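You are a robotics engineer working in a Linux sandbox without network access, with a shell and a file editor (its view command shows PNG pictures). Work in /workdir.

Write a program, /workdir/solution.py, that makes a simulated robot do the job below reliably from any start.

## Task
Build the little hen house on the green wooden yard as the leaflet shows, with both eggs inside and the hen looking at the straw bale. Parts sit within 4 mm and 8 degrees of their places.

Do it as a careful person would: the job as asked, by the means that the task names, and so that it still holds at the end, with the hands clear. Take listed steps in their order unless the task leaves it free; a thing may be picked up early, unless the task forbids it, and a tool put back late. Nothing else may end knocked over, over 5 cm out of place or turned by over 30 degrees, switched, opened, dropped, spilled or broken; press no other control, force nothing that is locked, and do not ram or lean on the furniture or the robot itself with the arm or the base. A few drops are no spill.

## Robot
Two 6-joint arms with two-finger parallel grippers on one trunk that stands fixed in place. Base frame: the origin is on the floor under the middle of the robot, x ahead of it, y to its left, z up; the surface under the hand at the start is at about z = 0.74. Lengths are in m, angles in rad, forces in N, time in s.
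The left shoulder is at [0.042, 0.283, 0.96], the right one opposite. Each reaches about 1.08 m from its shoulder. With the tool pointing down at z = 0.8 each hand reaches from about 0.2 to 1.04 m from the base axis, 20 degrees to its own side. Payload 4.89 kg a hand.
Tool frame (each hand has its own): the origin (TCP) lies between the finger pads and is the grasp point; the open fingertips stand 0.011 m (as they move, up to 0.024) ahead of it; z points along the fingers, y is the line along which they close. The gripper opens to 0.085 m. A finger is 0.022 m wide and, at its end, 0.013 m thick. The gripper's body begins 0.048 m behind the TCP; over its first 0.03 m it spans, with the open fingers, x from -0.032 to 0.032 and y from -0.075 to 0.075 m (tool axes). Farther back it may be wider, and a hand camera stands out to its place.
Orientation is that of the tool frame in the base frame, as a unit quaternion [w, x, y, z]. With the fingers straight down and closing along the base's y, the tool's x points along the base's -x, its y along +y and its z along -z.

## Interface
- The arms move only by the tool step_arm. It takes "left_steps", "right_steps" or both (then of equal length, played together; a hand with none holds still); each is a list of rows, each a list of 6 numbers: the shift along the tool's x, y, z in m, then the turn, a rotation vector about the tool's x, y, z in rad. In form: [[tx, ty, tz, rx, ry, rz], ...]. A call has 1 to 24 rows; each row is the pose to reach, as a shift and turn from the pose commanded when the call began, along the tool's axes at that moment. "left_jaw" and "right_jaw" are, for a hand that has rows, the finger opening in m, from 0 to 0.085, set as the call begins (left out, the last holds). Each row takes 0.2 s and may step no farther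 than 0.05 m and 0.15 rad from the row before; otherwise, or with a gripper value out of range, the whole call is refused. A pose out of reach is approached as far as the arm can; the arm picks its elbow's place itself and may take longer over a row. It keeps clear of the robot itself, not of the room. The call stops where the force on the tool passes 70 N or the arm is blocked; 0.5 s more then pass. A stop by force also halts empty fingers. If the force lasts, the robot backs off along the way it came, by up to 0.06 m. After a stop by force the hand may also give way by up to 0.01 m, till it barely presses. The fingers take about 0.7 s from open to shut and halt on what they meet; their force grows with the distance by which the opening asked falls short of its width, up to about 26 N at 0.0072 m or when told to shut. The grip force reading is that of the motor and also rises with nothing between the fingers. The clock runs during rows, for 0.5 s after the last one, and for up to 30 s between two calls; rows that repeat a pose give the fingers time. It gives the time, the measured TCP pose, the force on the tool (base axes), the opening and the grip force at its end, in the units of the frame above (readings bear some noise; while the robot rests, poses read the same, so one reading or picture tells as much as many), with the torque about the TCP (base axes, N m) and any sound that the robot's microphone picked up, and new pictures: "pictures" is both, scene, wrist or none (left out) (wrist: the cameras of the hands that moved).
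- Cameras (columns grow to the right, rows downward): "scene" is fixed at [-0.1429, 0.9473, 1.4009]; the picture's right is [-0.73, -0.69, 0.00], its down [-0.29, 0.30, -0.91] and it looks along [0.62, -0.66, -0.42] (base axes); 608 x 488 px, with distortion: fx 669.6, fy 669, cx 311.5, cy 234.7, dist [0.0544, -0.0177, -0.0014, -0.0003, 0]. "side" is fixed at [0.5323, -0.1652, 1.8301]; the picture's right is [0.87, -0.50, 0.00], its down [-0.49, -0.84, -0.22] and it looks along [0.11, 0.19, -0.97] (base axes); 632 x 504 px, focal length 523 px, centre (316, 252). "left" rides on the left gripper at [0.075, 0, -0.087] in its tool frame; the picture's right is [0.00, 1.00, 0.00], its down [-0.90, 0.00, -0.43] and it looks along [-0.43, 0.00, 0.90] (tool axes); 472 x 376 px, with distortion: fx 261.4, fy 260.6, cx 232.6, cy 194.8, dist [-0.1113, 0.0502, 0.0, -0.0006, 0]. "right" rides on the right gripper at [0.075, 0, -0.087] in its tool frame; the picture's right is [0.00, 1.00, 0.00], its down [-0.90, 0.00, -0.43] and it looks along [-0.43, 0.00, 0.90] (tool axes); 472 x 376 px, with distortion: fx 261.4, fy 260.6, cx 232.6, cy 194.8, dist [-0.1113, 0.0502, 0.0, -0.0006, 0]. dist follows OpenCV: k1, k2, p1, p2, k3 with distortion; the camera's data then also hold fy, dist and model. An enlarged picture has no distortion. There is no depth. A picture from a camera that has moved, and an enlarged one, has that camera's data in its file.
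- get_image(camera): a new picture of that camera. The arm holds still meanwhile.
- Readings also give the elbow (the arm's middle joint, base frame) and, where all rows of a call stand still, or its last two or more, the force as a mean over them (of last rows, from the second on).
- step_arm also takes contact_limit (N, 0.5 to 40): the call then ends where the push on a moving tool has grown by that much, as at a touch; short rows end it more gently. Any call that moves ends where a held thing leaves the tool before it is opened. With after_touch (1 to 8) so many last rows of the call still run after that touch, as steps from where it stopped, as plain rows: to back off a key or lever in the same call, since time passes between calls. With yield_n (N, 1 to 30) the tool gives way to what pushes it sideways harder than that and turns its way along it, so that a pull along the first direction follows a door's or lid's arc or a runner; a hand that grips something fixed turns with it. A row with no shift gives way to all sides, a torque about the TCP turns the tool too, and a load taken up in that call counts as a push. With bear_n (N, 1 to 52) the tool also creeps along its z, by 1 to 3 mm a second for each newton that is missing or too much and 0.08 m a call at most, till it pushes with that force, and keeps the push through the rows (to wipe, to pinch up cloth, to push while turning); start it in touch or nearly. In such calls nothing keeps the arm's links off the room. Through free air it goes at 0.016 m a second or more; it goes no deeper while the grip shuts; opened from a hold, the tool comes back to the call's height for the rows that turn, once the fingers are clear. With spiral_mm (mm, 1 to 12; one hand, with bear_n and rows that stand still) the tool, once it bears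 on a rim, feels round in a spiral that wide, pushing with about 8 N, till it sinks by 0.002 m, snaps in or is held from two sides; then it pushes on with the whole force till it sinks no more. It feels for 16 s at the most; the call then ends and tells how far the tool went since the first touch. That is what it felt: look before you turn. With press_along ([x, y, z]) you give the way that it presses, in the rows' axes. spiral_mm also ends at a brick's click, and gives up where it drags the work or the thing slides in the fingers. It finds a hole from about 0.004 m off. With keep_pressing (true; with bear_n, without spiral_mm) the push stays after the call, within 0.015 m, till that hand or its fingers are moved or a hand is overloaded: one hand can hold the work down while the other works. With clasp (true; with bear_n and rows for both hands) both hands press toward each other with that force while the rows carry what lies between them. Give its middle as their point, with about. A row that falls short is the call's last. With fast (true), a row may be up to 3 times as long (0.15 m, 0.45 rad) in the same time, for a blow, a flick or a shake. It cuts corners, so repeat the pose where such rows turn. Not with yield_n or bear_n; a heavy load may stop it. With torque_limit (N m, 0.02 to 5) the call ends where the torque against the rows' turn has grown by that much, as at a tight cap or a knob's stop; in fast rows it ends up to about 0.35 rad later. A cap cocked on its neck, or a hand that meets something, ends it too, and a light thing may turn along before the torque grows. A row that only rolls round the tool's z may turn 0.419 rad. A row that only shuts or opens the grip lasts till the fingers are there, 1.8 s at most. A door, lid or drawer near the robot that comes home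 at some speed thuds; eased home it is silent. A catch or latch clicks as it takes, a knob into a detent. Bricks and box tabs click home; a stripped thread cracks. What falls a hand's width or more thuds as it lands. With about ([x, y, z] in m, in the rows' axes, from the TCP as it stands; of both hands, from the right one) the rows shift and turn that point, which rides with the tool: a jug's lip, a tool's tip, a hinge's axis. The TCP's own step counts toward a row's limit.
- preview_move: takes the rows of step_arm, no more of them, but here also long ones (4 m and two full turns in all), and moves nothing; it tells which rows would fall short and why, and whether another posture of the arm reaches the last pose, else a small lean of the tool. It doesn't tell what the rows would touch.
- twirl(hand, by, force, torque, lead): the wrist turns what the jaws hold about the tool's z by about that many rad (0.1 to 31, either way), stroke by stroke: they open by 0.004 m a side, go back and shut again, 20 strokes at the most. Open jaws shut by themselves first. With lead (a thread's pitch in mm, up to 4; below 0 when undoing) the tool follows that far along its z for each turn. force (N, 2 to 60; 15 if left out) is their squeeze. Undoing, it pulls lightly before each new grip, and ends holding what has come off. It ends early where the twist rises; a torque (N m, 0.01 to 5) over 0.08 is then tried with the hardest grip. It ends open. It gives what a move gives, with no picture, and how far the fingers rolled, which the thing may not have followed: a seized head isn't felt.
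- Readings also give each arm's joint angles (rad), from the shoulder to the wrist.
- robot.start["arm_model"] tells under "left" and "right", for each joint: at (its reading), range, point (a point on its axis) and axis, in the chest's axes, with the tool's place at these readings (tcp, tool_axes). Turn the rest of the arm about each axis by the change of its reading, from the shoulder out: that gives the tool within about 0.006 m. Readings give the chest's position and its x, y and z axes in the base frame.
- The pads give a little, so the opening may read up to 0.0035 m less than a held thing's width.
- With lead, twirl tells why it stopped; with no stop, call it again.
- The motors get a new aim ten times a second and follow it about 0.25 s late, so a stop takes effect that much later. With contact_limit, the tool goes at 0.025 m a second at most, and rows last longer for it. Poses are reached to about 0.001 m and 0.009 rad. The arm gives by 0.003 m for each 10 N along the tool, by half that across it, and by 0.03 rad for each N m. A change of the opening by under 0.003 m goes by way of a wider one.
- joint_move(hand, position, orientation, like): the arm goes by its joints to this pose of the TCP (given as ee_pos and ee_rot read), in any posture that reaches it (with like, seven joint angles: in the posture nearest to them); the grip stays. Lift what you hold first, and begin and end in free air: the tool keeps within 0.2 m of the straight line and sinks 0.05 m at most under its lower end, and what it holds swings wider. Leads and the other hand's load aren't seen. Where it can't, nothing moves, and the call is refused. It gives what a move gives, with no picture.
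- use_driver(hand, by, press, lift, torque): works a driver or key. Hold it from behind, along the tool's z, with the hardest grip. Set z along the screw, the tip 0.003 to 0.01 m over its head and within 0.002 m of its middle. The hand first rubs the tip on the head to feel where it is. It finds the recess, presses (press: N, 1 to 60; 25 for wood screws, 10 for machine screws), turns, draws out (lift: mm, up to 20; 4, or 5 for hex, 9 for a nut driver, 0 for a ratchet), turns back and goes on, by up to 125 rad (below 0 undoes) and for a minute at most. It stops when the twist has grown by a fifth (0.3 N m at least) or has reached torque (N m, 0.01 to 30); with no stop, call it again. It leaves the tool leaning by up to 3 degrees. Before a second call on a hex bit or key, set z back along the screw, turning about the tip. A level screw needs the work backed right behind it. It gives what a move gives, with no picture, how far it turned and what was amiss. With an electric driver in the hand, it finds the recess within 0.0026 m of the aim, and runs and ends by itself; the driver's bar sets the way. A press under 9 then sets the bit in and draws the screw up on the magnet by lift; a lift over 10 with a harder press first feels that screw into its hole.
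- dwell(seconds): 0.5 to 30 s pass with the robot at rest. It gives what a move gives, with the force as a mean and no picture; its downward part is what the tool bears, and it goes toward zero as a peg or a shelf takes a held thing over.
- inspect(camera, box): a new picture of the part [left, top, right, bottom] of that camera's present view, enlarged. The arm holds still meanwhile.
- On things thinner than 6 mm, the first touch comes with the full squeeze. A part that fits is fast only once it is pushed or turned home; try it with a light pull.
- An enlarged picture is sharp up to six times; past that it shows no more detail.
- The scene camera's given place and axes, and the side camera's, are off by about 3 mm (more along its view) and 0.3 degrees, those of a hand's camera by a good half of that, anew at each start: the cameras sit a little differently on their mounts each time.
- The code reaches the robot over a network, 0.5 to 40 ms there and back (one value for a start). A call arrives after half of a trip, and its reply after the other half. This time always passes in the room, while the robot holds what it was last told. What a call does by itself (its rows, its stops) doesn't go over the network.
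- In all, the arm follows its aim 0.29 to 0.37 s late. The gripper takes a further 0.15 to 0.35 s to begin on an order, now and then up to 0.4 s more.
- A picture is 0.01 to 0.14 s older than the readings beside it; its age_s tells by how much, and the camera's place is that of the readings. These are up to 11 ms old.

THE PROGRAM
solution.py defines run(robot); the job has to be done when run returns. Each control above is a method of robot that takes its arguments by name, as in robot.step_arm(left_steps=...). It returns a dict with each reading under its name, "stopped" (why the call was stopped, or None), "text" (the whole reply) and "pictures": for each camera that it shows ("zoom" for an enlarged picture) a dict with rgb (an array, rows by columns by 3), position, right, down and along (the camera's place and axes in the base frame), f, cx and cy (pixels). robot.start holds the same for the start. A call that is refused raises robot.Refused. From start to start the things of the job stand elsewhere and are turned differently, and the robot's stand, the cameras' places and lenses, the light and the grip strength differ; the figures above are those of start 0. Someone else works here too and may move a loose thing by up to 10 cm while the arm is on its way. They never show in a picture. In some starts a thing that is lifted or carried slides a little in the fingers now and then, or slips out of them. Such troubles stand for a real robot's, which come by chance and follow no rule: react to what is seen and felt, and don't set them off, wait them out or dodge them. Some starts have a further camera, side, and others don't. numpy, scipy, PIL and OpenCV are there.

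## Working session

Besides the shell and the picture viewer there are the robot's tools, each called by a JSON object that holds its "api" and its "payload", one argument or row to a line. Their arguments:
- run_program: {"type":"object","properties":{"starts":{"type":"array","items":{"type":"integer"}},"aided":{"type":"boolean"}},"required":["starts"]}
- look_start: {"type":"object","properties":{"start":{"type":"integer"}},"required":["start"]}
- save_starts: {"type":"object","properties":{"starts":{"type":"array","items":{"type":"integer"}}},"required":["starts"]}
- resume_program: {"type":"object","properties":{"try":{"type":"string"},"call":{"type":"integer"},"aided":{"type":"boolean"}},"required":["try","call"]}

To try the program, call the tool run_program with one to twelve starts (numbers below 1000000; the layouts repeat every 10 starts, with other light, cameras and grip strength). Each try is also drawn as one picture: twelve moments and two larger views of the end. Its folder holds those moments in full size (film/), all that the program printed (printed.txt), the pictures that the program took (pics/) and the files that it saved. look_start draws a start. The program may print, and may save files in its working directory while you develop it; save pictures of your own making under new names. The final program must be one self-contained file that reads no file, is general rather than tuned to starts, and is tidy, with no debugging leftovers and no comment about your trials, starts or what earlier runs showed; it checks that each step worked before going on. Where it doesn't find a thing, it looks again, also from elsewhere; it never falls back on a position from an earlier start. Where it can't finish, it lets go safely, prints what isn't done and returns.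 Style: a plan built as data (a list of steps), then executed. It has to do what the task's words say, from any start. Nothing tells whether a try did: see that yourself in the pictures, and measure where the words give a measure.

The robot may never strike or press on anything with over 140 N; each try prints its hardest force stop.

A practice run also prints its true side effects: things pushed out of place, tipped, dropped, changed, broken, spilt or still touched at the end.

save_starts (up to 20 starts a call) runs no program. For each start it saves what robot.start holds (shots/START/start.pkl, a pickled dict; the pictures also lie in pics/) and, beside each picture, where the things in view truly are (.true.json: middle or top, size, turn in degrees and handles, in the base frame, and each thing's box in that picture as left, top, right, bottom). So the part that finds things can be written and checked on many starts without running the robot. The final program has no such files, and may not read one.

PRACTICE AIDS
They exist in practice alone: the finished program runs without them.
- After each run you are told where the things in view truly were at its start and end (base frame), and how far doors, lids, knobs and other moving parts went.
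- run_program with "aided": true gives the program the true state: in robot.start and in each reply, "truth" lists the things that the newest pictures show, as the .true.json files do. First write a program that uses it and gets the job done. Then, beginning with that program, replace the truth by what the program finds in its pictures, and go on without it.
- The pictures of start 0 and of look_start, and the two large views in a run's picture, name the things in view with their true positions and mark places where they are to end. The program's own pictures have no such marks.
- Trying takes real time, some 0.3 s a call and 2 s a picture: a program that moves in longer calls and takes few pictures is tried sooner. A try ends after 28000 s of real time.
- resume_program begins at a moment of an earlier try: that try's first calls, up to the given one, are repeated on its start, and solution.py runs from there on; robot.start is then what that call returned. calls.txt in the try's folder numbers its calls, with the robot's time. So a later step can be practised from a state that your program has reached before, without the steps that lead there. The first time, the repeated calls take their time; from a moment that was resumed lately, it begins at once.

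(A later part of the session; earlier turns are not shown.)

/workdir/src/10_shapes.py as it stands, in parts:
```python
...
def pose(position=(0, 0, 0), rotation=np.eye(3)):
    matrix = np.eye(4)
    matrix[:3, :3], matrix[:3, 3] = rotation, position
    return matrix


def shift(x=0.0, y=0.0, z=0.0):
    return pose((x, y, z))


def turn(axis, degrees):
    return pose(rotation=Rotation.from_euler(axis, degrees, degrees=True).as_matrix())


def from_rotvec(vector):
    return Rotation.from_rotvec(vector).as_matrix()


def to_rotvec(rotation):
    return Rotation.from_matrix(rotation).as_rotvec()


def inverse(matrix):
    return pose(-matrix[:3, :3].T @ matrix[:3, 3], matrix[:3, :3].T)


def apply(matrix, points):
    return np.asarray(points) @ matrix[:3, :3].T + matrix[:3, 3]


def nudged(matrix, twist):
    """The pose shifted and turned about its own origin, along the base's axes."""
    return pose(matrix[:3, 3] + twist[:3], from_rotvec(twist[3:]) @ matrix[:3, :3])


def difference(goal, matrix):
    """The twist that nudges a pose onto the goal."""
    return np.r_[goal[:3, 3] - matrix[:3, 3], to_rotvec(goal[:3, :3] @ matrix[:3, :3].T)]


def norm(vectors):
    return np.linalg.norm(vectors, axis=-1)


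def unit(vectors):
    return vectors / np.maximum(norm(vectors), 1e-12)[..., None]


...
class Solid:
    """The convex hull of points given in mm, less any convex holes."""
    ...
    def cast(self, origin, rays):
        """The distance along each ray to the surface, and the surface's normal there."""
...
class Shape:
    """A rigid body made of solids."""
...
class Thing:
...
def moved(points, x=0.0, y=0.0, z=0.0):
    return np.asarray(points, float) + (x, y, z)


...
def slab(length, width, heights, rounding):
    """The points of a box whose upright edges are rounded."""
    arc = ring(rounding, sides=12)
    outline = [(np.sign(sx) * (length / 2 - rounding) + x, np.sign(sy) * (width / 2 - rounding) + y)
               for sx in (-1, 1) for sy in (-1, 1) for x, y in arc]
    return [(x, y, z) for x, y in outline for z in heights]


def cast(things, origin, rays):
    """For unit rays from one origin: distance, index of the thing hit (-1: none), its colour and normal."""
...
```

```bash
cd /workdir; cat > src/30_vision.py <<'EOF'


# ---------------------------------------------------------------- pictures

class View:
    """An undistorted picture and where it was taken from; the pose's axes are right, down and along."""

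    def __init__(self, picture, matrix, camera):
        self.pose, self.camera = matrix, camera
        self.f, self.middle = picture['f'], np.array([picture['cx'], picture['cy']]) - 0.5
        self.rgb = np.asarray(picture['rgb'], np.float32) / 255
        self.size = np.array(self.rgb.shape[1::-1])
        if picture.get('dist') is not None:
            def lens(fy):
                return np.array([[self.f, 0, self.middle[0]], [0, fy, self.middle[1]], [0, 0, 1]])
            self.rgb = cv2.undistort(self.rgb, lens(picture['fy']), np.array(picture['dist']), None, lens(self.f))
        self.rgb = cv2.GaussianBlur(self.rgb, (0, 0), 0.8)

    @property
    def eye(self):
        return self.pose[:3, 3]

    def project(self, points):
        local = (np.asarray(points) - self.eye) @ self.pose[:3, :3]
        return self.f * local[..., :2] / np.maximum(local[..., 2:], 1e-3) + self.middle

    def rays(self, pixels):
        flat = (np.asarray(pixels) - self.middle) / self.f
        return unit(np.concatenate([flat, np.ones_like(flat[..., :1])], -1)) @ self.pose[:3, :3].T

    def holds(self, pixels, border=0):
        return np.all((pixels >= border) & (pixels <= self.size - 1 - border), axis=-1)

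    def sample(self, image, pixels):
        return cv2.remap(image, pixels.astype(np.float32), None, cv2.INTER_LINEAR, borderMode=cv2.BORDER_REPLICATE)


def outline(thing, view, scene, count):
    """Points on a thing's visible edges, their normals in the picture, and the colours on either side."""
    eye = apply(inverse(thing.pose), view.eye)
    segments = []
    for solid in thing.shape.solids:
        one, other = (solid.normals @ eye + solid.offsets > 0)[solid.sides.T]
        sharp = np.einsum('ij,ij->i', *solid.normals[solid.sides.T]) < 0.85
        segments += [solid.edges[(one != other) | (one & sharp)]] + [hole.edges for hole in solid.holes]
    segments = apply(thing.pose, np.concatenate(segments))
    ends = view.project(segments)
    lengths = np.minimum(norm(ends[:, 1] - ends[:, 0]), 2000) + 1e-9
    total = np.cumsum(lengths)
    step = max(4.0, total[-1] / count)
    marks = np.arange(step / 2, total[-1], step)
    which = np.searchsorted(total, marks)
    share = ((total[which] - marks) / lengths[which])[:, None]
    points = segments[which, 0] * share + segments[which, 1] * (1 - share)
    normals = unit(ends[which, 1] - ends[which, 0]) @ np.array([[0.0, 1.0], [-1.0, 0.0]])
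    inside = view.holds(view.project(points), 6)
    points, normals = points[inside], normals[inside]
    pixels, reach = view.project(points), norm(points - view.eye)
    rays = view.rays(np.vstack([pixels - 1.5 * normals, pixels + 1.5 * normals]))
    seen = cast([thing] + [other for other in scene if other.name != thing.name], view.eye, rays)
    depth, owner, colour, facing = (a.reshape(2, len(points), *a.shape[1:]) for a in seen)
    behind, slack = np.minimum(depth, 9) - reach, 1 * MM + 8 * reach / view.f
    own = (owner == 0) & (np.abs(behind) < slack)
    differs = (colour[0] != colour[1]) | ((facing[0] * facing[1]).sum(1) < 0.85) | (behind.max(0) > 2 * slack)
    keep = own.any(0) & (behind.min(0) > -slack) & differs
    return points[keep], normals[keep], colour[:, keep]


class Edges:
    """How well the picture matches each outline point of a thing, at each offset along the point's normal."""

    def __init__(self, thing, view, scene, search, count=900):
        self.thing, self.view = thing, view
        self.points, self.normals, self.colours = outline(thing, view, scene, count)
        self.local = apply(inverse(view.pose), self.points)
        self.scale = view.f / norm(thing.centre - view.eye)
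        self.reach = int(np.clip(search * self.scale, 3, 60)) + 4
        self.offsets = np.arange(-self.reach, self.reach + 1)
        self.match = np.zeros((len(self.points), len(self.offsets)), np.float32)
        if not len(self.points):
            return
        along = self.normals[:, None, ::-1] * (1, -1)
        pixels = view.project(self.points)[:, None] + self.normals[:, None] * self.offsets[:, None]
        strip = sum(view.sample(view.rgb, pixels + along * k) for k in (-1.5, 0, 1.5)) / 3
        self.slope = norm(np.gradient(strip, axis=1)) / (strip.mean(2) + 0.25)
        peak = (self.slope >= np.roll(self.slope, 1, 1)) & (self.slope > np.roll(self.slope, -1, 1))
        peak[:, :3] = peak[:, -3:] = False
        self.match = peak * view.holds(pixels) * self.slope ** 2 / (self.slope ** 2 + 0.04 ** 2)
        self.match *= colour_agreement(view, strip, self.colours)

    def motion(self, frame):
        """Pixels along each normal for a twist of the points, given in a frame."""
        flat = self.local[:, :2] / self.local[:, 2:]
        gradient = np.c_[self.normals, -(self.normals * flat).sum(1)] * self.view.f / self.local[:, 2:]
        gradient = gradient @ self.view.pose[:3, :3].T @ frame[:3, :3]
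        return np.c_[gradient, np.cross(apply(inverse(frame), self.points), gradient)]

    def nearest(self, expected, spread):
        """The offset of the likeliest edge near the expected one, and how far it is to be trusted."""
        likely = self.match / (1 + ((self.offsets - expected[:, None]) / spread) ** 2) ** 2
        rows, best = np.arange(len(likely)), np.clip(likely.argmax(1), 1, 2 * self.reach - 1)
        left, top, right = (self.slope[rows, best + k] for k in (-1, 0, 1))
        fine = np.clip(0.5 * (right - left) / np.maximum(2 * top - left - right, 1e-6), -0.5, 0.5)
        return self.offsets[best] + fine, likely[rows, best]


def colour_agreement(view, strip, colours):
    return 1.0


@dataclass(eq=False)
class Unknown:
    """A pose to be found. It may differ from its first value by about `slack` along the axes of `frame`."""
    frame: np.ndarray
    slack: np.ndarray
    things: list = ()
    views: list = ()
    twist: np.ndarray = field(default_factory=lambda: np.zeros(6))

    def advance(self, step):
        self.twist = self.twist + step
        change = pose(step[:3], from_rotvec(step[3:]))
        for thing in self.things:
            thing.pose = self.frame @ change @ inverse(self.frame) @ thing.pose
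        for view in self.views:
            view.pose = view.pose @ change

    def motion(self, edges):
        if edges.thing in self.things:
            return edges.motion(self.frame)
        return -edges.motion(edges.view.pose) if edges.view in self.views else None


def slack(shifts, turns):
    """Likely errors, from mm and degrees."""
    return np.r_[np.broadcast_to(shifts, 3) * MM, np.broadcast_to(turns, 3) * DEG]


def fit(things, views, scene, unknowns, searches=(3, 1.5, 0.8)):
    """Adjusts the unknowns till the things' outlines lie on the pictures' edges; searches are in mm.

    Gives each thing's share of outline points that found an edge."""
    stiffness = np.concatenate([1 / unknown.slack ** 2 for unknown in unknowns])
    for search in searches:
        blocks = []
        for edges in (Edges(thing, view, scene, 2 * search * MM) for view in views for thing in things):
            motions = {k: motion for k, unknown in enumerate(unknowns) if (motion := unknown.motion(edges)) is not None}
            if len(edges.points) >= 8:
                columns = np.array([6 * k + i for k in motions for i in range(6)], int)
                blocks.append((edges, columns, np.hstack([np.zeros((len(edges.points), 0)), *motions.values()])))
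        step, so_far = np.zeros(len(stiffness)), np.concatenate([unknown.twist for unknown in unknowns])
        for spread in search * MM * np.geomspace(1, 0.4, 6):
            normal, right = np.diag(stiffness), -stiffness * so_far
            for edges, columns, motion in blocks:
                width = max(spread * edges.scale, 1.0)
                offset, weight = edges.nearest(motion @ step[columns], width)
                weighted = motion.T * (weight / (1 + len(weight) / 60) / (0.3 + 0.25 * width ** 2))
                normal[np.ix_(columns, columns)] += weighted @ motion
                right[columns] += weighted @ offset
            step = np.linalg.solve(normal, right)
        for k, unknown in enumerate(unknowns):
            unknown.advance(step[6 * k:6 * k + 6])
    found = {thing.name: [] for thing in things}
    for edges, columns, motion in blocks:
        found[edges.thing.name] += list(edges.nearest(motion @ step[columns], max(2.0, 0.7 * MM * edges.scale))[1])
    return {name: float(np.sum(shares) / (len(shares) + 10)) for name, shares in found.items()}
EOF
cat > dev/dv.py <<'EOF'
import pickle,glob,sys,time
for _f in sorted(glob.glob('/workdir/src/*.py')): exec(compile(open(_f).read(),_f,'exec'))
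np.set_printoptions(precision=2,suppress=True,linewidth=200)
def quat2R(q): return Rotation.from_quat([q[1],q[2],q[3],q[0]]).as_matrix()
def given(p):
    u,_,vt=np.linalg.svd(np.c_[p['right'],p['down'],p['along']]); return pose(p['position'],u@vt)
def overlay(view,things,scene=(),scale=1,count=2500):
    im=cv2.resize((np.clip(view.rgb,0,1)*255).astype(np.uint8),None,fx=scale,fy=scale,interpolation=cv2.INTER_CUBIC)
    for t in things:
        pts,n,c=outline(t,view,list(scene)+list(things),count)
        for p in ((view.project(pts)+0.5)*scale-0.5): cv2.circle(im,tuple(np.round(p*8).astype(int)),6,(255,0,0) if t.name not in('nest','hen') and 'wall' not in t.name else (0,255,255),-1,cv2.LINE_AA,3)
    return im
def sheet_png(ims,out='/workdir/v/m.png',cols=4):
    w=max(i.shape[1] for i in ims);h=max(i.shape[0] for i in ims);cols=min(cols,len(ims))
    W=np.zeros((h*((len(ims)+cols-1)//cols),w*cols,3),np.uint8)
    for k,i in enumerate(ims): W[k//cols*h:k//cols*h+i.shape[0],k%cols*w:k%cols*w+i.shape[1]]=i
    cv2.imwrite(out,W[...,::-1])
def tune(make,params,thingpose,views,scene=(),rounds=3,free=None,search=1.0,name='x'):
    """fit shape parameters (dict) and pose to the views"""
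    keys=list(params); T=thingpose.copy()
    for it in range(rounds):
        t=Thing(name,make(**params),T)
        if free is not None: q=fit([t],views,scene,[Unknown(T.copy(),free,[t])],(search,search/2)); T=t.pose
        A=[];b=[];W=[]
        alt=[make(**{**params,k:params[k]+0.05}) for k in keys]
        def segs(sh): return np.concatenate([s.edges for so in sh.solids for s in (so,*so.holes)])
        S0=segs(t.shape)
        from scipy.spatial import cKDTree
        D=[]
        for a in alt:
            c=segs(a).reshape(-1,3); i=cKDTree(c).query(S0.reshape(-1,3))[1]; D.append((c[i].reshape(S0.shape)-S0)/0.05)
        for v in views:
            e=Edges(t,v,scene,2*search*MM,1500)
            if len(e.points)<8: continue
            off,w=e.nearest(np.zeros(len(e.points)),max(1,search*MM*e.scale*(1 if it<rounds-1 else .5)))
            M=e.motion(T); P=apply(inverse(T),e.points)
            d=S0[:,1]-S0[:,0]; u=np.clip(((P[:,None]-S0[:,0])*d).sum(2)/(d*d).sum(1),0,1)
            j=norm(P[:,None]-S0[:,0]-u[...,None]*d).argmin(1); u=u[np.arange(len(j)),j][:,None]
            J=np.stack([(M[:,:3]*(x[j,0]*(1-u)+x[j,1]*u)).sum(1) for x in D],1)
            A.append(np.c_[J,M]);b.append(off);W.append(w)
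        A,b,W=np.vstack(A),np.concatenate(b),np.concatenate(W)
        pr=np.r_[np.full(len(keys),.5),1/(free if free is not None else np.full(6,1e-7))**2]
        x=np.linalg.solve((A.T*W)@A+np.diag(pr),(A.T*W)@b)
        for k,dx in zip(keys,x): params[k]+=dx
        T=T@pose(x[-6:-3],from_rotvec(x[-3:]))
    print(name,{k:round(float(v),2) for k,v in params.items()},T[:3,3]*1000,to_rotvec(T[:3,:3])/DEG,'w',W.mean().round(2))
    return Thing(name,make(**params),T)
EOF
cat > dev/cal1.py <<'EOF'
exec(open('/workdir/dev/dv.py').read())
def yard(x0=-147,x1=73,w=240,px=50,py=60,s=19.2,nx=0,nl=39.5,nw=69.5,hx=-105,hy=-60,hl=15,hw=20.6,bx=-105,by=65,bl=30,bw=45,p0=-145,p1=-55,pw=40,sd=14,nd=6,bd=6):
    holes=[Solid(moved(box(s,s,(-sd,0)),a*px,b*py)) for a in(-1,1) for b in(-1,1)]
    holes+=[Solid(moved(box(nl,nw,(-nd,0)),nx)),Solid(moved(box(hl,hw,(-sd,0)),hx,hy)),Solid(moved(box(bl,bw,(-bd,0)),bx,by))]
    return Shape(Solid(moved(slab(x1-x0,w,(-26,0),6),(x0+x1)/2),'green',holes),Solid(box((p0,p1),pw,(0,0.1)),'sand'))
M0=pose((.075,0,-.087),np.array([[0,-0.9029,-0.4298],[1,0,0],[0,-0.4298,0.9029]]))
M0[:3,:3]=from_rotvec(to_rotvec(M0[:3,:3]))
import inspect
for mode in ('given','ee'):
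  views=[]
  for k in range(24):
    h='right' if k<12 else 'left'
    p=pickle.load(open(f'/workdir/runs/005_start10/{h}{k:02d}.pkl','rb'))
    G=given(p)
    if mode=='ee':
        tool=G@inverse(M0); tool[:3,3]=p['reply'][h+'_ee_pos']; G=tool@M0
    views.append(View(p,G,h))
  t=Thing('yard',yard(),shift(0.74,0.04,0.775))
  t0=time.time()
  U=[Unknown(t.pose.copy(),slack((20,20,5),(.01,.01,2)),[t])]+[Unknown(None,slack(2,.3),views=[v for v in views if v.camera==h]) for h in('right','left')]
  print(fit([t],views,[],U,(8,4,2)),t.pose[:3,3]*1000,time.time()-t0)
  par={k:v.default for k,v in inspect.signature(yard).parameters.items()}
  for it in range(2):
    t=tune(yard,par,t.pose,views,search=1.5,name='yard'); U[0].things=[t]
    print(fit([t],views,[],U,(1,)),t.pose[:3,3]*1000,[u.twist*1000 for u in U[1:]])
  V=[Unknown(None,slack(1,.005),views=[v]) for v in views]
  print(fit([t],views,[],V,(1,.5)))
  E=np.array([v.pose[:3,:3]@u.twist[:3]*1000 for u,v in zip(V,views)]); print(mode,E.std(0)); print(E.T)
sheet_png([overlay(v,[t]) for v in views[::6]])
EOF
python3 dev/cal1.py
```

```text
{'yard': 0.15537395733793655} [732.09  33.41 790.14] 1.2378387451171875
yard {'x0': -146.84, 'x1': 72.96, 'w': 239.93, 'px': 50.43, 'py': 60.37, 's': 20.49, 'nx': -0.83, 'nl': 41.09, 'nw': 69.8, 'hx': -105.48, 'hy': -61.99, 'hl': 13.7, 'hw': 18.56, 'bx': -105.03, 'by': 64.6, 'bl': 29.96, 'bw': 45.32, 'p0': -145.32, 'p1': -57.86, 'pw': 40.5, 'sd': 15.05, 'nd': 5.39, 'bd': 5.91} [732.09  33.41 790.14] [ 0.  -0.  -0.2] w 0.13
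{'yard': 0.18312963664495605} [732.12  33.38 790.25] [array([-2.55,  1.56,  0.5 ,  0.31,  7.58,  2.12]), array([ 0.61,  0.33,  0.79, -3.87, -2.44, -0.97])]
yard {'x0': -146.72, 'x1': 73.0, 'w': 239.95, 'px': 50.7, 'py': 60.36, 's': 21.37, 'nx': -1.09, 'nl': 41.88, 'nw': 70.05, 'hx': -105.82, 'hy': -62.66, 'hl': 13.25, 'hw': 18.68, 'bx': -105.31, 'by': 64.69, 'bl': 29.11, 'bw': 44.66, 'p0': -145.43, 'p1': -58.68, 'pw': 40.9, 'sd': 15.84, 'nd': 5.61, 'bd': 5.34} [732.12  33.38 790.25] [ 0.   -0.   -0.25] w 0.14
{'yard': 0.1899346579309257} [732.13  33.49 790.61] [array([-2.44,  2.26,  0.19,  1.71,  7.52,  0.47]), array([ 1.11,  0.9 ,  0.19, -2.64, -3.16, -2.15])]
{'yard': 0.21540661359494925}
given [0.31 0.42 0.42]
[[-0.72  0.22  0.08 -0.31  0.32 -0.15  0.29  0.1  -0.18  0.05  0.15 -0.11  0.03 -0.06  0.43 -0.19  0.3   0.17  0.09  0.64 -0.17  0.02 -0.79  0.01]
 [-0.25  1.3  -0.   -0.24  0.08  0.2  -0.01  0.71 -0.16 -0.09 -0.09 -0.1   1.22  0.07 -0.14  0.06  0.21  0.5  -0.16 -0.42 -0.1   0.41  0.36  0.07]
 [-0.28 -0.67 -0.74  0.09 -0.05  0.25 -0.53 -0.24 -0.18  0.58  1.17 -0.09 -0.04  0.1   0.77 -0.25  0.23  0.13 -0.01  0.11 -0.26  0.47  0.17  0.08]]
{'yard': 0.1577996021004805} [732.41  32.7  789.88] 1.3333649635314941
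yard {'x0': -146.82, 'x1': 72.99, 'w': 240.18, 'px': 50.3, 'py': 60.26, 's': 20.22, 'nx': -1.15, 'nl': 41.42, 'nw': 70.18, 'hx': -105.84, 'hy': -61.04, 'hl': 13.52, 'hw': 19.92, 'bx': -105.09, 'by': 64.85, 'bl': 30.01, 'bw': 45.84, 'p0': -145.4, 'p1': -58.11, 'pw': 41.87, 'sd': 15.1, 'nd': 5.19, 'bd': 7.09} [732.41  32.7  789.88] [ 0.  -0.   0.1] w 0.12
{'yard': 0.17683664536407212} [732.44  32.71 789.66] [array([-1.57, -1.5 ,  2.18, -9.68,  4.05,  2.23]), array([ 0.36,  0.51,  0.84, -3.23, -1.25, -1.38])]
yard {'x0': -146.7, 'x1': 73.08, 'w': 240.26, 'px': 50.6, 'py': 60.29, 's': 20.99, 'nx': -1.31, 'nl': 41.5, 'nw': 70.49, 'hx': -106.16, 'hy': -61.68, 'hl': 13.17, 'hw': 19.13, 'bx': -105.08, 'by': 64.96, 'bl': 29.85, 'bw': 46.23, 'p0': -145.53, 'p1': -58.87, 'pw': 43.87, 'sd': 15.79, 'nd': 4.28, 'bd': 7.77} [732.44  32.71 789.66] [ 0.   -0.   -0.01] w 0.13
{'yard': 0.18527121695734386} [732.53  32.76 790.1 ] [array([-1.8 , -0.88,  1.86, -9.08,  4.95,  2.37]), array([ 0.58,  0.6 ,  0.67, -3.62, -1.44, -2.86])]
{'yard': 0.22282634916802532}
ee [0.44 0.8  0.44]
[[-0.4  -0.14  0.25 -0.49  1.07 -0.21  0.06  1.25 -0.06 -0.26 -0.12  0.35 -0.57 -0.19  0.5  -0.02  0.07  0.21 -0.1   0.81 -0.23 -0.11 -0.02  0.22]
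 [ 0.81 -0.09  0.34 -0.5   0.93  1.21 -0.26 -0.42 -0.88  0.51  0.63  1.81  0.48 -0.36 -0.81 -0.23 -0.14  0.1  -0.66  1.35 -0.77 -0.47 -0.38  1.9 ]
 [ 0.3  -0.03  0.2  -0.27 -0.85  0.02 -0.24  0.21  0.18  0.39 -0.11 -0.41  0.32  0.09  0.81  0.11 -0.65  0.03 -0.12 -0.83 -0.89  0.36  0.24 -0.75]]
```

```bash
cd /workdir; sed -i 's/shift(0.74,0.04,0.775)/shift(0.721,0.025,0.775)/' dev/cal1.py; python3 dev/cal1.py
```

```text
{'yard': 0.6251701829862438} [725.98  24.94 774.62] 1.623065710067749
yard {'x0': -146.05, 'x1': 73.92, 'w': 239.98, 'px': 50.12, 'py': 59.95, 's': 18.13, 'nx': -0.52, 'nl': 39.21, 'nw': 68.28, 'hx': -105.63, 'hy': -60.03, 'hl': 14.38, 'hw': 20.4, 'bx': -105.44, 'by': 64.97, 'bl': 29.59, 'bw': 44.53, 'p0': -145.04, 'p1': -55.81, 'pw': 40.23, 'sd': 13.66, 'nd': 5.0, 'bd': 7.42} [725.98  24.94 774.62] [ 0.   -0.   -0.08] w 0.58
{'yard': 0.7274492910818989} [725.78  24.95 774.53] [array([ 0.7 , -1.28,  3.06, -1.07, -1.1 ,  0.3 ]), array([-1.48, -0.98,  0.66, -0.36,  2.3 ,  2.78])]
yard {'x0': -145.7, 'x1': 74.22, 'w': 240.03, 'px': 50.1, 'py': 59.96, 's': 18.06, 'nx': -0.68, 'nl': 39.42, 'nw': 68.23, 'hx': -105.64, 'hy': -60.06, 'hl': 14.38, 'hw': 20.41, 'bx': -105.44, 'by': 64.95, 'bl': 29.36, 'bw': 44.5, 'p0': -144.91, 'p1': -55.71, 'pw': 40.27, 'sd': 14.78, 'nd': 5.06, 'bd': 7.64} [725.78  24.95 774.53] [ 0.   -0.   -0.12] w 0.6
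{'yard': 0.7409887228500492} [725.61  24.96 774.6 ] [array([ 0.72, -1.18,  2.95, -0.72, -1.03,  0.08]), array([-1.53, -1.14,  0.55, -1.03,  2.52,  2.62])]
{'yard': 0.8199049274995293}
given [0.53 0.14 0.12]
[[-0.41 -0.35 -0.46 -0.84 -0.46 -0.73 -0.47 -0.26 -0.66 -0.62 -0.53 -0.22  0.54  1.21  0.57  0.41  0.28  0.31  0.46  0.52  0.26  0.26  0.45  0.4 ]
 [ 0.21 -0.04 -0.1   0.25 -0.13 -0.01  0.18 -0.03 -0.08  0.1  -0.08 -0.25  0.14 -0.19  0.22  0.23 -0.06  0.02  0.07 -0.11 -0.02  0.04 -0.16 -0.04]
 [-0.08 -0.17 -0.13  0.07 -0.11 -0.08  0.05 -0.1   0.    0.04  0.05 -0.06  0.08 -0.11 -0.06  0.18  0.31  0.03  0.15 -0.06  0.01  0.08  0.17 -0.11]]
{'yard': 0.6510441951565066} [726.65  24.93 774.33] 1.4473116397857666
yard {'x0': -146.61, 'x1': 73.26, 'w': 239.92, 'px': 50.51, 'py': 59.95, 's': 18.14, 'nx': -0.76, 'nl': 38.9, 'nw': 68.25, 'hx': -106.4, 'hy': -60.02, 'hl': 14.05, 'hw': 20.43, 'bx': -104.52, 'by': 64.95, 'bl': 32.47, 'bw': 44.77, 'p0': -145.09, 'p1': -56.63, 'pw': 40.23, 'sd': 13.06, 'nd': 4.97, 'bd': 8.39} [726.65  24.93 774.33] [ 0.   -0.01 -0.07] w 0.68
{'yard': 0.761109713457717} [726.62  24.96 774.19] [array([ 0.35, -0.79,  2.07, -1.31,  0.17, -0.45]), array([-1.13, -1.21,  1.34, -0.01,  1.18,  1.66])]
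yard {'x0': -146.55, 'x1': 73.3, 'w': 239.91, 'px': 51.47, 'py': 59.94, 's': 17.98, 'nx': -1.39, 'nl': 38.86, 'nw': 68.0, 'hx': -106.56, 'hy': -60.01, 'hl': 14.35, 'hw': 20.39, 'bx': -104.39, 'by': 64.94, 'bl': 32.79, 'bw': 44.69, 'p0': -145.05, 'p1': -56.62, 'pw': 40.27, 'sd': 12.6, 'nd': 4.64, 'bd': 8.67} [726.62  24.96 774.19] [ 0.   -0.   -0.07] w 0.72
{'yard': 0.7897097767938182} [726.6   24.95 774.18] [array([ 0.34, -0.86,  2.11, -1.47,  0.11, -0.09]), array([-1.1 , -1.31,  1.31, -0.31,  1.01,  2.06])]
{'yard': 0.8042483155707598}
ee [0.16 0.08 0.13]
[[-0.16  0.12  0.38  0.02  0.28 -0.03  0.16  0.39  0.15 -0.14 -0.05 -0.01 -0.15 -0.04  0.19 -0.02  0.09 -0.08 -0.06 -0.08  0.02 -0.17 -0.08  0.03]
 [-0.04  0.08 -0.08  0.06  0.06 -0.03 -0.03  0.19  0.05 -0.02  0.09 -0.02  0.06 -0.07 -0.04 -0.16  0.14  0.01  0.02 -0.1   0.05 -0.09 -0.1  -0.03]
 [-0.17 -0.09  0.24  0.07  0.07  0.04  0.06  0.21  0.01  0.11 -0.   -0.02  0.06 -0.3  -0.08  0.07  0.16 -0.13  0.13 -0.03 -0.1   0.13  0.24 -0.14]]
```

View /workdir/v/m.png

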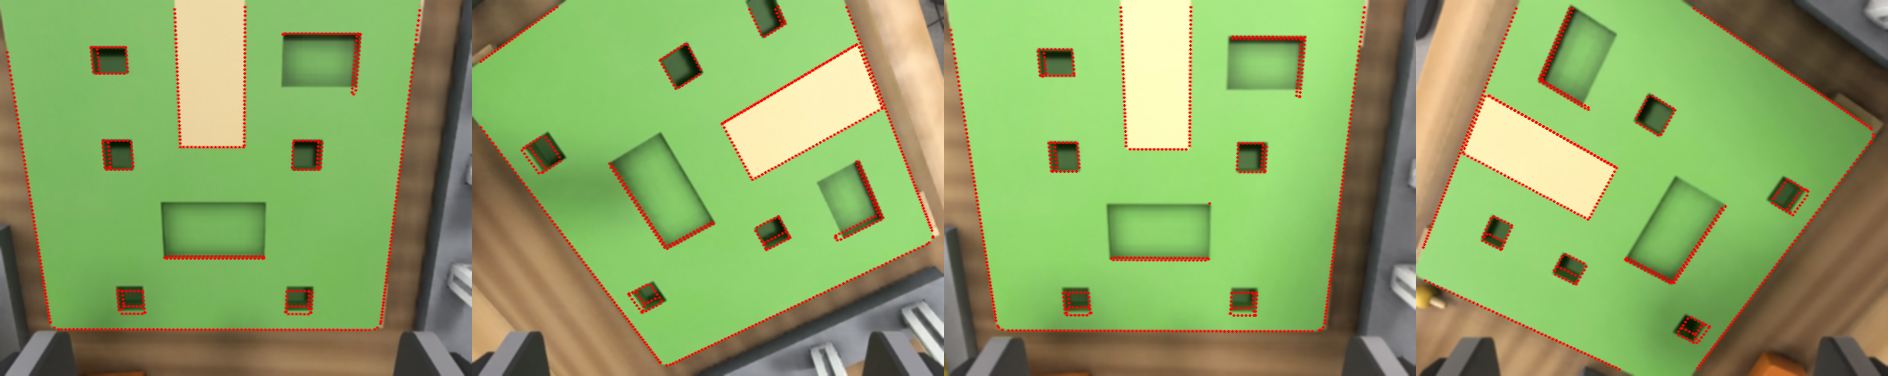

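```bash
cd /workdir
python3 - <<'EOF'
s=open('/workdir/src/30_vision.py').read()
s=s.replace("""    differs = (colour[0] != colour[1]) | ((facing[0] * facing[1]).sum(1) < 0.85) | (behind.max(0) > 2 * slack)
""","""    hits = rays.reshape(facing.shape) * np.minimum(depth, 9)[..., None]
    stepped = np.abs(((hits[0] - hits[1]) * facing).sum(2)).max(0) > 1.5 * MM
    differs = (colour[0] != colour[1]) | ((facing[0] * facing[1]).sum(1) < 0.85) | stepped
""")
open('/workdir/src/30_vision.py','w').write(s)
EOF
cat > src/40_robot.py <<'EOF'


# ---------------------------------------------------------------- the robot

DOWN = turn('y', 180)
MOUNT = shift(0.075, 0, -0.087) @ turn('y', -25.45) @ turn('z', 90)
OPEN = 0.085


class Trouble(Exception):
    """A step went wrong in a way that looking again may mend."""


def tip_depth(opening):
    """How far ahead of the TCP the fingertips stand."""
    return np.sqrt(0.0575 ** 2 - (opening / 2 - 0.0057) ** 2) - 0.033


class Arm:
    """One arm: its readings, its kinematics and its moves."""

    def __init__(self, body, side):
        self.body, self.side, self.sign = body, side, 1 if side == 'left' else -1
        model = body.reply['arm_model'][side]
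        points = np.array(model['point']) + body.reply['chest position']
        self.base, self.limits = points[0], np.array(model['range'])[[0, 1, 3, 4, 5, 6]]
        across = np.array(model['axis'][1])
        inboard = (self.base - points) @ across
        flat = points + inboard[:, None] * across
        self.upper, self.fore = norm(flat[3] - flat[1]), norm(flat[4] - flat[3])
        self.offset, self.wrist = inboard[5], norm((flat[6] - flat[5])[:2])
        self.hand = points[5, 2] - model['tcp'][2] - body.reply['chest position'][2]
        self.aim, self.jaw, self.mount, self.held = self.tool, OPEN, MOUNT.copy(), None

    def reading(self, name):
        return np.array(self.body.reply[f'{self.side}_{name}'])

    @property
    def tool(self):
        return pose(self.reading('ee_pos'), Rotation.from_quat(np.roll(self.reading('ee_rot'), -1)).as_matrix())

    @property
    def width(self):
        return float(self.reading('width'))

    def solve(self, tool):
        """The joint angles for a tool pose and the arm's skeleton there; None where it is out of reach."""
        centre = tool[:3, 3] - self.hand * tool[:3, 2]
        reach = centre - self.base
        if norm(reach[:2]) < 0.25:
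            return None
        bearing = np.arctan2(reach[1], reach[0]) + np.arcsin(self.offset / norm(reach[:2]))
        outward = np.array([np.cos(bearing), np.sin(bearing), 0])
        across = np.array([-outward[1], outward[0], 0])
        sideways = tool[:3, 2] @ across
        axis = unit(tool[2, 2] * -outward + (tool[:3, 2] @ outward) * UP)
        out, up = (reach - self.wrist * axis) @ outward, (reach - self.wrist * axis)[2]
        bend = (out ** 2 + up ** 2 - self.upper ** 2 - self.fore ** 2) / (2 * self.upper * self.fore)
        if abs(bend) > np.cos(0.3) or abs(sideways) > 0.93:
            return None
        elbow = np.arccos(bend)
        shoulder = np.arctan2(out, up) - np.arctan2(self.fore * np.sin(elbow), self.upper + self.fore * bend)
        roll = np.arctan2(axis @ tool[:3, 1], -axis @ tool[:3, 0])
        angles = np.array([-self.sign * bearing, shoulder, elbow, shoulder + elbow + np.arctan2(axis[2], axis @ outward),
                           np.arccos(self.sign * sideways), -self.sign * roll])
        if np.any(angles < self.limits[:, 0] + 0.1) or np.any(angles > self.limits[:, 1] - 0.1):
            return None
        joint = self.base + self.upper * (np.sin(shoulder) * outward + np.cos(shoulder) * UP)
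        inboard = -self.offset * across
        knuckle = centre - self.wrist * axis
        return angles, np.array([self.base + inboard, joint + inboard, joint, knuckle - inboard, knuckle, centre,
                                 tool[:3, 3] - 0.13 * tool[:3, 2]])

    def follow(self, poses, jaw=None, rest=0, **options):
        """Goes through tool poses; gives why the arm stopped early, if it did."""
        poses = list(poses) + [poses[-1]] * rest
        for first in range(0, len(poses), 24):
            steps = [inverse(self.aim) @ matrix for matrix in poses[first:first + 24]]
            rows = {f'{self.side}_steps': [np.r_[step[:3, 3], to_rotvec(step[:3, :3])].tolist() for step in steps]}
            if jaw is not None and first == 0:
                self.jaw = rows[f'{self.side}_jaw'] = float(np.clip(jaw, 0, OPEN))
            stopped = self.body.call('step_arm', **rows, **options)['stopped']
            self.aim = self.aim @ steps[-1]
            if stopped or 'bear_n' in options or 'yield_n' in options or 'out of reach' in self.body.reply['text']:
                self.aim = self.tool
            if stopped:
                return stopped
        return None

    def slide(self, goal, pace=0.03, **options):
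        """Goes straight to a pose."""
        twist = difference(goal, self.aim)
        rows = int(max(norm(twist[:3]) / pace, norm(twist[3:]) / 0.12)) + 1
        return self.follow([nudged(self.aim, twist * (k + 1) / rows) for k in range(rows)], **options)

    def set_jaw(self, opening):
        self.follow([self.aim], jaw=opening, rest=1)

    def view(self, point=None, radius=None):
        """A picture from the hand's camera, enlarged around a point if one is given."""
        picture = self.body.picture(self.side, self.tool @ self.mount, point, radius)
        tool = pose(self.tool[:3, 3], camera_pose(picture)[:3, :3] @ MOUNT[:3, :3].T)
        return View(picture, tool @ self.mount, self.side)


def camera_pose(picture):
    axes = np.c_[picture['right'], picture['down'], picture['along']]
    return pose(picture['position'], Rotation.from_matrix(axes).as_matrix())


class Body:
    """The whole robot and its latest readings."""

    def __init__(self, robot):
        self.robot, self.reply = robot, robot.start
        self.lenses = robot.start['pictures']
        self.arms = {side: Arm(self, side) for side in ('left', 'right')}

    def call(self, name, **arguments):
        self.reply = getattr(self.robot, name)(**arguments)
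        return self.reply

    def picture(self, camera, matrix, point, radius):
        if point is None:
            return self.robot.get_image(camera=camera)['pictures'][camera]
        lens = self.lenses[camera]
        size, local = np.array(lens['rgb'].shape[1::-1]), apply(inverse(matrix), point)
        flat = local[:2] / local[2]
        k1, k2 = lens.get('dist', (0, 0))[:2]
        middle = lens['f'] * flat * (1 + k1 * (flat @ flat) + k2 * (flat @ flat) ** 2) + (lens['cx'], lens['cy'])
        half = size / 2 * np.clip(2 * lens['f'] * radius / local[2] / size[1], 1 / 6, 1)
        middle = np.clip(middle, half, size - half)
        box = np.r_[middle - half, middle + half].round().astype(int).tolist()
        return self.robot.inspect(camera=camera, box=box)['pictures']['zoom']
EOF
cat > dev/xtools.py <<'EOF'


import pickle,time
np.set_printoptions(precision=2,suppress=True,linewidth=200)
def T(x,y,z,yaw=0,lean=0): return shift(x,y,z)@turn('z',yaw)@turn('y',-lean)@DOWN
def eye_pose(P,dist,yaw,pitch,up=8):
    R=turn('z',yaw)@turn('y',25.45-pitch)@DOWN
    cam=R@MOUNT; d=(cam@turn('x',up))[:3,2]
    cam[:3,3]=np.array(P)-d*dist
    return cam@inverse(MOUNT)
def snap(arm,name,P=None,r=None,other=None):
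    pic=arm.body.picture(arm.side,arm.tool@arm.mount,None if P is None else np.array(P),r)
    pickle.dump(dict(pic,reply={k:v for k,v in arm.body.reply.items() if k!='pictures'},side=arm.side),open(name+'.pkl','wb'))
def settle(arm,goal,tol=0.0005,n=8):
    for i in range(n):
        e=difference(goal,arm.tool)
        if norm(e[:3])<tol: break
        e[3:]=0
        arm.slide(nudged(arm.aim,e*0.8))
EOF
cat > dev/x.sh <<'EOF'
#!/bin/bash
cd /workdir; cat $(ls src/*.py | grep -v _main) dev/xtools.py $1 > solution.py
EOF
chmod +x dev/x.sh
cat > dev/e1.py <<'EOF'
def run(robot):
    t0=time.time()
    b=Body(robot); L,R=b.arms['left'],b.arms['right']
    for a in (L,R): print(a.solve(a.tool)[0],a.reading('joint angles'),a.upper,a.fore,a.offset,a.wrist,a.hand)
    H=np.array([0.725,0.025,0.774])
    L.slide(T(0.55,0.4,1.0))
    for k,(yaw,pitch) in enumerate([(0,20),(70,25),(-70,25),(0,45),(140,25)]):
        R.slide(T(0.68,0,0.98,yaw))
        R.slide(eye_pose(H+[-0.04,0,0],0.25,yaw,pitch),rest=3); print(R.solve(R.tool) and R.solve(R.tool)[0],R.reading('joint angles'))
        snap(R,f'ry{k}',H+[-0.04,0,0],0.12)
        if k<4:
          for j,(d,r) in enumerate([((-.05,.06,0),.01),((0,0,0),.035),((-.105,-.06,0),.01),((-.105,.065,0),.025)]): snap(R,f'rs{k}_{j}',H+d,r)
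    R.slide(T(0.68,0,0.98,60));R.slide(T(0.55,-0.3,1.0))
    for k,(yaw,pitch) in enumerate([(0,20),(70,25),(-70,25),(0,45),(-140,25)]):
        L.slide(T(0.68,0.03,0.98,yaw))
        L.slide(eye_pose(H+[-0.04,0,0],0.27,yaw,pitch),rest=3);print(L.solve(L.tool) and L.solve(L.tool)[0],L.reading('joint angles'))
        snap(L,f'ly{k}',H+[-0.04,0,0],0.12)
    L.slide(T(0.68,0.05,0.98,-60));L.slide(T(0.55,0.3,1.0))
    def show(name,A,O,grasp,jaw,c,r,turns=((0,0),(90,0),(45,0),(90,35)),lift=0.12):
        A.slide(shift(z=0.13)@grasp,jaw=jaw,rest=2); A.slide(shift(z=0.03)@grasp); settle(A,shift(z=0.03)@grasp)
        print(name,A.slide(A.aim@shift(z=0.03),pace=.005,contact_limit=6)); settle(A,grasp)
        A.set_jaw(0); g=A.tool; aim=A.aim
        print(name,'width',A.width,A.reading('grip_force'),g[:3,3]*1000,A.reading('ft_force'))
        print(A.slide(shift(z=0.03)@aim,pace=0.005)); A.slide(shift(z=lift)@aim)
        S=np.array([0.6,0.05*A.sign,1.05])
        A.slide(T(*S),rest=3)
        snap(A,name+'_own',apply(A.tool,c),r)
        O.slide(eye_pose(S-[0,0,c[2]],0.26,90*A.sign,84),rest=3)
        for k,(yaw,roll) in enumerate(turns):
            A.slide(shift(*S)@turn('x',-roll*A.sign)@T(0,0,0,yaw*A.sign),rest=3)
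            snap(O,f'{name}_{k}',apply(A.tool,c),r)
            if name=='post': snap(O,f'{name}_f{k}',apply(A.tool,(0,0,.1)),.015)
        A.slide(T(*S)); O.slide(T(0.5,0.35*O.sign,1.05))
        A.slide(shift(z=lift)@aim); A.slide(shift(z=0.03)@aim); settle(A,shift(z=0.03)@g,0.0004,12)
        print(name,'back',A.slide(shift(z=-0.031)@A.aim,pace=0.004,contact_limit=5),(A.tool[:3,3]-g[:3,3])*1000,A.reading('ft_force'))
        if A.tool[2,3]-g[2,3]>0.002:
            A.follow([A.aim]*3,bear_n=6,spiral_mm=3); print(b.reply['stopped'],[l for l in b.reply['text'].split('\n') if ': [' not in l],(A.tool[:3,3]-g[:3,3])*1000)
        A.set_jaw(jaw); A.slide(shift(z=0.13)@A.aim); A.slide(T(0.55,0.3*A.sign,1.05))
    show('post',L,R,T(0.61,0.202,0.852),0.04,(0,0,0.045),0.065,lift=0.15)
    show('gable',R,L,T(0.808,-0.145,0.816),0.025,(0,0,0.03),0.07)
    show('door',R,L,T(0.808,-0.323,0.838),0.025,(0,0,0.045),0.06)
    show('window',R,L,T(0.808,-0.279,0.835),0.025,(0,0,0.045),0.06,turns=((0,0),(90,0)))
    show('hen',R,L,T(0.608,-0.355,0.815,90),0.035,(0,0,0.03),0.05)
    show('egg',R,L,T(0.68,-0.265,0.794),0.04,(0,0,0.02),0.03,turns=((0,0),(90,0)))
    show('roof',L,R,T(0.849,0.424,0.838,2),0.04,(0,0,0.05),0.1,turns=((0,0),(90,0),(45,50),(90,50),(0,50)))
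    f=shift(0.669,0.388,0.7735)@turn('z',20)@shift(0,-0.048,0)@DOWN
    show('frame',L,R,f,0.05,(0,0.048,0.02),0.08,turns=((0,0),(0,-50),(0,50)))
    print(time.time()-t0)
EOF
dev/x.sh dev/e1.py
```

```text
(no output)
```

{"api": "run_program", "payload": {
  "starts": [0],
  "aided": true
}}

```text
start 0: the program crashed; ended at 181 s after 120 calls; force stops 0; side effects: house gable0 is still touched; picture: runs/008_start0/film.png
truly, at the start (base frame, m): grooved post middle [0.61, 0.202, 0.805], turned -90.0 degrees; grooved post middle [0.685, 0.202, 0.805], turned -90.0 degrees; grooved post middle [0.76, 0.202, 0.805], turned -90.0 degrees; grooved post middle [0.835, 0.202, 0.805], turned -90.0 degrees; plain wall middle [0.808, -0.235, 0.791], turned 0.0 degrees; window wall middle [0.808, -0.279, 0.791], turned 0.0 degrees; doorway wall middle [0.808, -0.323, 0.791], turned 0.0 degrees; window wall middle [0.808, -0.367, 0.791], turned 0.0 degrees; ceiling frame middle [0.669, 0.388, 0.753], turned 20.0 degrees; roof gable middle [0.808, -0.145, 0.786], turned 0.0 degrees; roof gable middle [0.808, -0.189, 0.786], turned 0.0 degrees; hen house roof middle [0.849, 0.422, 0.786], turned 92.0 degrees; weather vane middle [0.584, -0.122, 0.756], turned -77.0 degrees; nesting block middle [0.874, -0.067, 0.758], turned 94.0 degrees; wooden egg middle [0.68, -0.265, 0.776], turned -90.0 degrees; wooden egg middle [0.608, -0.265, 0.776], turned -90.0 degrees
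truly, at the end (base frame, m): grooved post middle [0.609, 0.202, 0.805], turned -90.0 degrees; grooved post middle [0.685, 0.202, 0.805], turned -90.0 degrees; grooved post middle [0.76, 0.202, 0.805], turned -90.0 degrees; grooved post middle [0.835, 0.202, 0.805], turned -90.0 degrees; plain wall middle [0.808, -0.235, 0.791], turned 0.0 degrees; window wall middle [0.808, -0.279, 0.791], turned 0.0 degrees; doorway wall middle [0.808, -0.323, 0.791], turned 0.0 degrees; window wall middle [0.808, -0.367, 0.791], turned 0.0 degrees; ceiling frame middle [0.669, 0.388, 0.753], turned 20.0 degrees; roof gable middle [0.678, -0.08, 0.947], turned 0.0 degrees; roof gable middle [0.808, -0.189, 0.786], turned 0.0 degrees; hen house roof middle [0.849, 0.422, 0.786], turned 92.0 degrees; weather vane middle [0.584, -0.122, 0.756], turned -77.0 degrees; nesting block middle [0.874, -0.067, 0.758], turned 94.0 degrees; wooden egg middle [0.68, -0.265, 0.776], turned -90.0 degrees; wooden egg middle [0.608, -0.265, 0.776], turned -90.0 degrees
85161 0.3919578924748425 -0.13405167 0.10005021844318675 0.24209999999999998
[0.42 0.8  0.99 1.7  1.61 0.42] [0.42 0.8  0.   0.99 1.7  1.53 0.42]
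[ 0.45  0.72  1.14  1.86  1.56 -0.78] [ 0.45  0.72  0.    1.14  1.85  1.58 -0.78]
[0.44 0.72 1.14 1.86 1.57 1.66] [0.44 0.72 0.   1.14 1.86 1.57 1.66]
[0.53 0.55 1.58 2.42 1.4  0.5 ] [0.53 0.55 0.   1.57 2.42 1.74 0.5 ]
[ 0.45  0.72  1.14  1.86  1.56 -2.  ] [ 0.45  0.72  0.    1.14  1.86  1.58 -2.  ]
[0.37 0.7  1.1  1.72 1.6  0.37] [0.37 0.7  0.   1.1  1.72 1.54 0.36]
[0.38 0.64 1.23 1.87 1.58 1.61] [0.38 0.64 0.   1.23 1.87 1.56 1.61]
[ 0.38  0.63  1.25  1.87  1.57 -0.85] [ 0.38  0.63  0.    1.25  1.87  1.57 -0.84]
[0.47 0.45 1.7  2.45 1.42 0.45] [0.47 0.45 0.   1.7  2.45 1.72 0.45]
[ 0.38  0.64  1.23  1.87  1.56 -2.06] [ 0.38  0.64  0.    1.23  1.87  1.58 -2.06]
post None
post width 0.0181 26.2 [610.3 202.1 851.7] [ 0.9 -0.4  0. ]
None
post back None [-0.7  0.5  0. ] [-0.4 -0.9  2.2]
gable None
gable width 0.0039 22.0 [ 807.9 -144.7  815.9] [-0.4 -0.4  0. ]
None
Traceback (most recent call last):
  File "solution.py", line 559, in run
    show('gable',R,L,T(0.808,-0.145,0.816),0.025,(0,0,0.03),0.07)
    ~~~~^^^^^^^^^^^^^^^^^^^^^^^^^^^^^^^^^^^^^^^^^^^^^^^^^^^^^^^^^
  File "solution.py", line 553, in show
    A.slide(shift(z=lift)@aim); A.slide(shift(z=0.03)@aim); settle(A,shift(z=0.03)@g,0.0004,12)
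                                                            ~~~~~~^^^^^^^^^^^^^^^^^^^^^^^^^^^^^
  File "solution.py", line 519, in settle
    arm.slide(nudged(arm.aim,e*0.8))
    ~~~~~~~~~^^^^^^^^^^^^^^^^^^^^^^^
  File "solution.py", line 458, in slide
    twist = difference(goal, self.aim)
  File "solution.py", line 53, in difference
    return np.r_[goal[:3, 3] - matrix[:3, 3], to_rotvec(goal[:3, :3] @ matrix[:3, :3].T)]
                                              ~~~~~~~~~^^^^^^^^^^^^^^^^^^^^^^^^^^^^^^^^^
  File "solution.py", line 35, in to_rotvec
    return Rotation.from_matrix(rotation).as_rotvec()
           ~~~~~~~~~~~~~~~~~~~~^^^^^^^^^^
  File "scipy/spatial/transform/_rotation.pyx", line 1143, in scipy.spatial.transform._rotation.Rotation.from_matrix
ValueError: Non-positive determinant (left-handed or null coordinate frame) in rotation matrix 0: [[ 0.  0. -0.]
 [ 0.  0. -0.]
 [-0. -0.  0.]].
```

```bash
cd /workdir; python3 - <<'EOF'
s=open('src/40_robot.py').read()
s=s.replace("self.aim = self.aim @ steps[-1]","self.aim = squared(self.aim @ steps[-1])").replace("np.arccos(self.sign * sideways)","np.arccos(-self.sign * sideways)")
s=s.replace("""    axes = np.c_[picture['right'], picture['down'], picture['along']]
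    return pose(picture['position'], Rotation.from_matrix(axes).as_matrix())""","""    return squared(pose(picture['position'], np.c_[picture['right'], picture['down'], picture['along']]))""")
open('src/40_robot.py','w').write(s)
s=open('src/10_shapes.py').read()
s=s.replace('''def inverse(matrix):''','''def squared(matrix):
    """The pose with its axes made exactly square."""
    return pose(matrix[:3, 3], Rotation.from_matrix(matrix[:3, :3]).as_matrix())


def inverse(matrix):''')
open('src/10_shapes.py','w').write(s)
EOF
sed -i "s/; print(R.solve(R.tool) and.*//; s/;print(L.solve(L.tool) and.*//; /for a in (L,R): print/d" dev/e1.py; dev/x.sh dev/e1.py
```

```text
(no output)
```

{"api": "run_program", "payload": {
  "starts": [0],
  "aided": true
}}

```text
start 0: the program ran to its end; ended at 577 s after 342 calls; force stops 0; side effects: none; picture: runs/009_start0/film.png
truly, at the start (base frame, m): grooved post middle [0.61, 0.202, 0.805], turned -90.0 degrees; grooved post middle [0.685, 0.202, 0.805], turned -90.0 degrees; grooved post middle [0.76, 0.202, 0.805], turned -90.0 degrees; grooved post middle [0.835, 0.202, 0.805], turned -90.0 degrees; plain wall middle [0.808, -0.235, 0.791], turned 0.0 degrees; window wall middle [0.808, -0.279, 0.791], turned 0.0 degrees; doorway wall middle [0.808, -0.323, 0.791], turned 0.0 degrees; window wall middle [0.808, -0.367, 0.791], turned 0.0 degrees; ceiling frame middle [0.669, 0.388, 0.753], turned 20.0 degrees; roof gable middle [0.808, -0.145, 0.786], turned 0.0 degrees; roof gable middle [0.808, -0.189, 0.786], turned 0.0 degrees; hen house roof middle [0.849, 0.422, 0.786], turned 92.0 degrees; weather vane middle [0.584, -0.122, 0.756], turned -77.0 degrees; nesting block middle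 [0.874, -0.067, 0.758], turned 94.0 degrees; wooden egg middle [0.68, -0.265, 0.776], turned -90.0 degrees; wooden egg middle [0.608, -0.265, 0.776], turned -90.0 degrees
truly, at the end (base frame, m): grooved post middle [0.61, 0.202, 0.805], turned -90.0 degrees; grooved post middle [0.685, 0.202, 0.805], turned -90.0 degrees; grooved post middle [0.76, 0.202, 0.805], turned -90.0 degrees; grooved post middle [0.835, 0.202, 0.805], turned -90.0 degrees; plain wall middle [0.808, -0.235, 0.791], turned 0.0 degrees; window wall middle [0.808, -0.278, 0.791], turned 0.0 degrees; doorway wall middle [0.809, -0.322, 0.791], turned 0.0 degrees; window wall middle [0.808, -0.367, 0.791], turned 0.0 degrees; ceiling frame middle [0.671, 0.389, 0.753], turned 20.0 degrees; roof gable middle [0.808, -0.145, 0.786], turned 0.0 degrees; roof gable middle [0.808, -0.189, 0.786], turned 0.0 degrees; hen house roof middle [0.851, 0.423, 0.786], turned 93.0 degrees; weather vane middle [0.584, -0.122, 0.756], turned -77.0 degrees; nesting block middle [0.874, -0.067, 0.758], turned 94.0 degrees; wooden egg middle [0.68, -0.264, 0.776], turned -90.0 degrees; wooden egg middle [0.608, -0.265, 0.776], turned -90.0 degrees
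post None
post width 0.0179 25.8 [610.2 202.1 852.1] [0.  0.2 0.1]
None
post back None [-0.1  0.1  0.2] [-0.7 -0.2  2. ]
gable None
gable width 0.0037 22.7 [ 808.1 -145.1  815.7] [ 0.4 -0.7 -0.3]
None
gable back None [-0.1  0.2 -0.1] [ 0.4 -0.3  2.1]
door None
door width 0.004 22.2 [ 807.9 -323.   839. ] [-0.8  1.9  0.4]
None
door back None [0.4 0.8 0. ] [0.2 1.6 1.8]
window None
window width 0.0038 22.8 [ 808.  -278.7  835. ] [-0.1  2.4  0. ]
None
window back stopped in row 8 (right hand): the force on the tool changed by as much as was asked; the commanded pose now lies on the row's line, as far along as the tool got [0.2 0.5 0. ] [-0.6  1.3  0. ]
hen None
hen width 0.0142 26.1 [ 608.8 -355.5  815.4] [ 0.4 -0.3 -0.2]
None
hen back stopped in row 8 (right hand): the force on the tool changed by as much as was asked; the commanded pose now lies on the row's line, as far along as the tool got [0.3 0.1 0.1] [-0.7 -0.3 -0.1]
egg None
egg width 0.0248 26.1 [ 680.  -264.6  794.2] [ 0.8 -0.1 -1.1]
None
egg back None [-0.1  0.5  0.2] [-0.2 -0.5  2.1]
roof None
roof width 0.0162 25.7 [848.8 424.3 837.9] [0.  0.1 0.4]
None
roof back stopped in row 6 (left hand): the force on the tool changed by as much as was asked; the commanded pose now lies on the row's line, as far along as the tool got [ 1.  -0.4 18.3] [-1.1 -0.5 -1.5]
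stopped in row 3 (left hand): it sank and bears again, or is held from two sides; the commanded pose is now the measured one ['clock: 482.2', 'left_width: 0.016', 'left_grip_force: 25.5', 'right_width: 0.0401', 'right_grip_force: 0.1', 'stopped in row 3 (left hand): it sank and bears again, or is held from two sides; the commanded pose is now the measured one'] [-0.6  0.9  6.7]
frame None
frame width 0.0279 25.3 [685.6 342.6 773.4] [ 0.6 -0.2  0.8]
None
frame back stopped in row 8 (left hand): the force on the tool changed by as much as was asked; the commanded pose now lies on the row's line, as far along as the tool got [0.3 1.  3.9] [0.8 0.  0.2]
None ['clock: 570.5', 'left_width: 0.0279', 'left_grip_force: 26.3', 'right_width: 0.0406', 'right_grip_force: 0.1'] [2.7 0.9 1.5]
634.9111788272858
```

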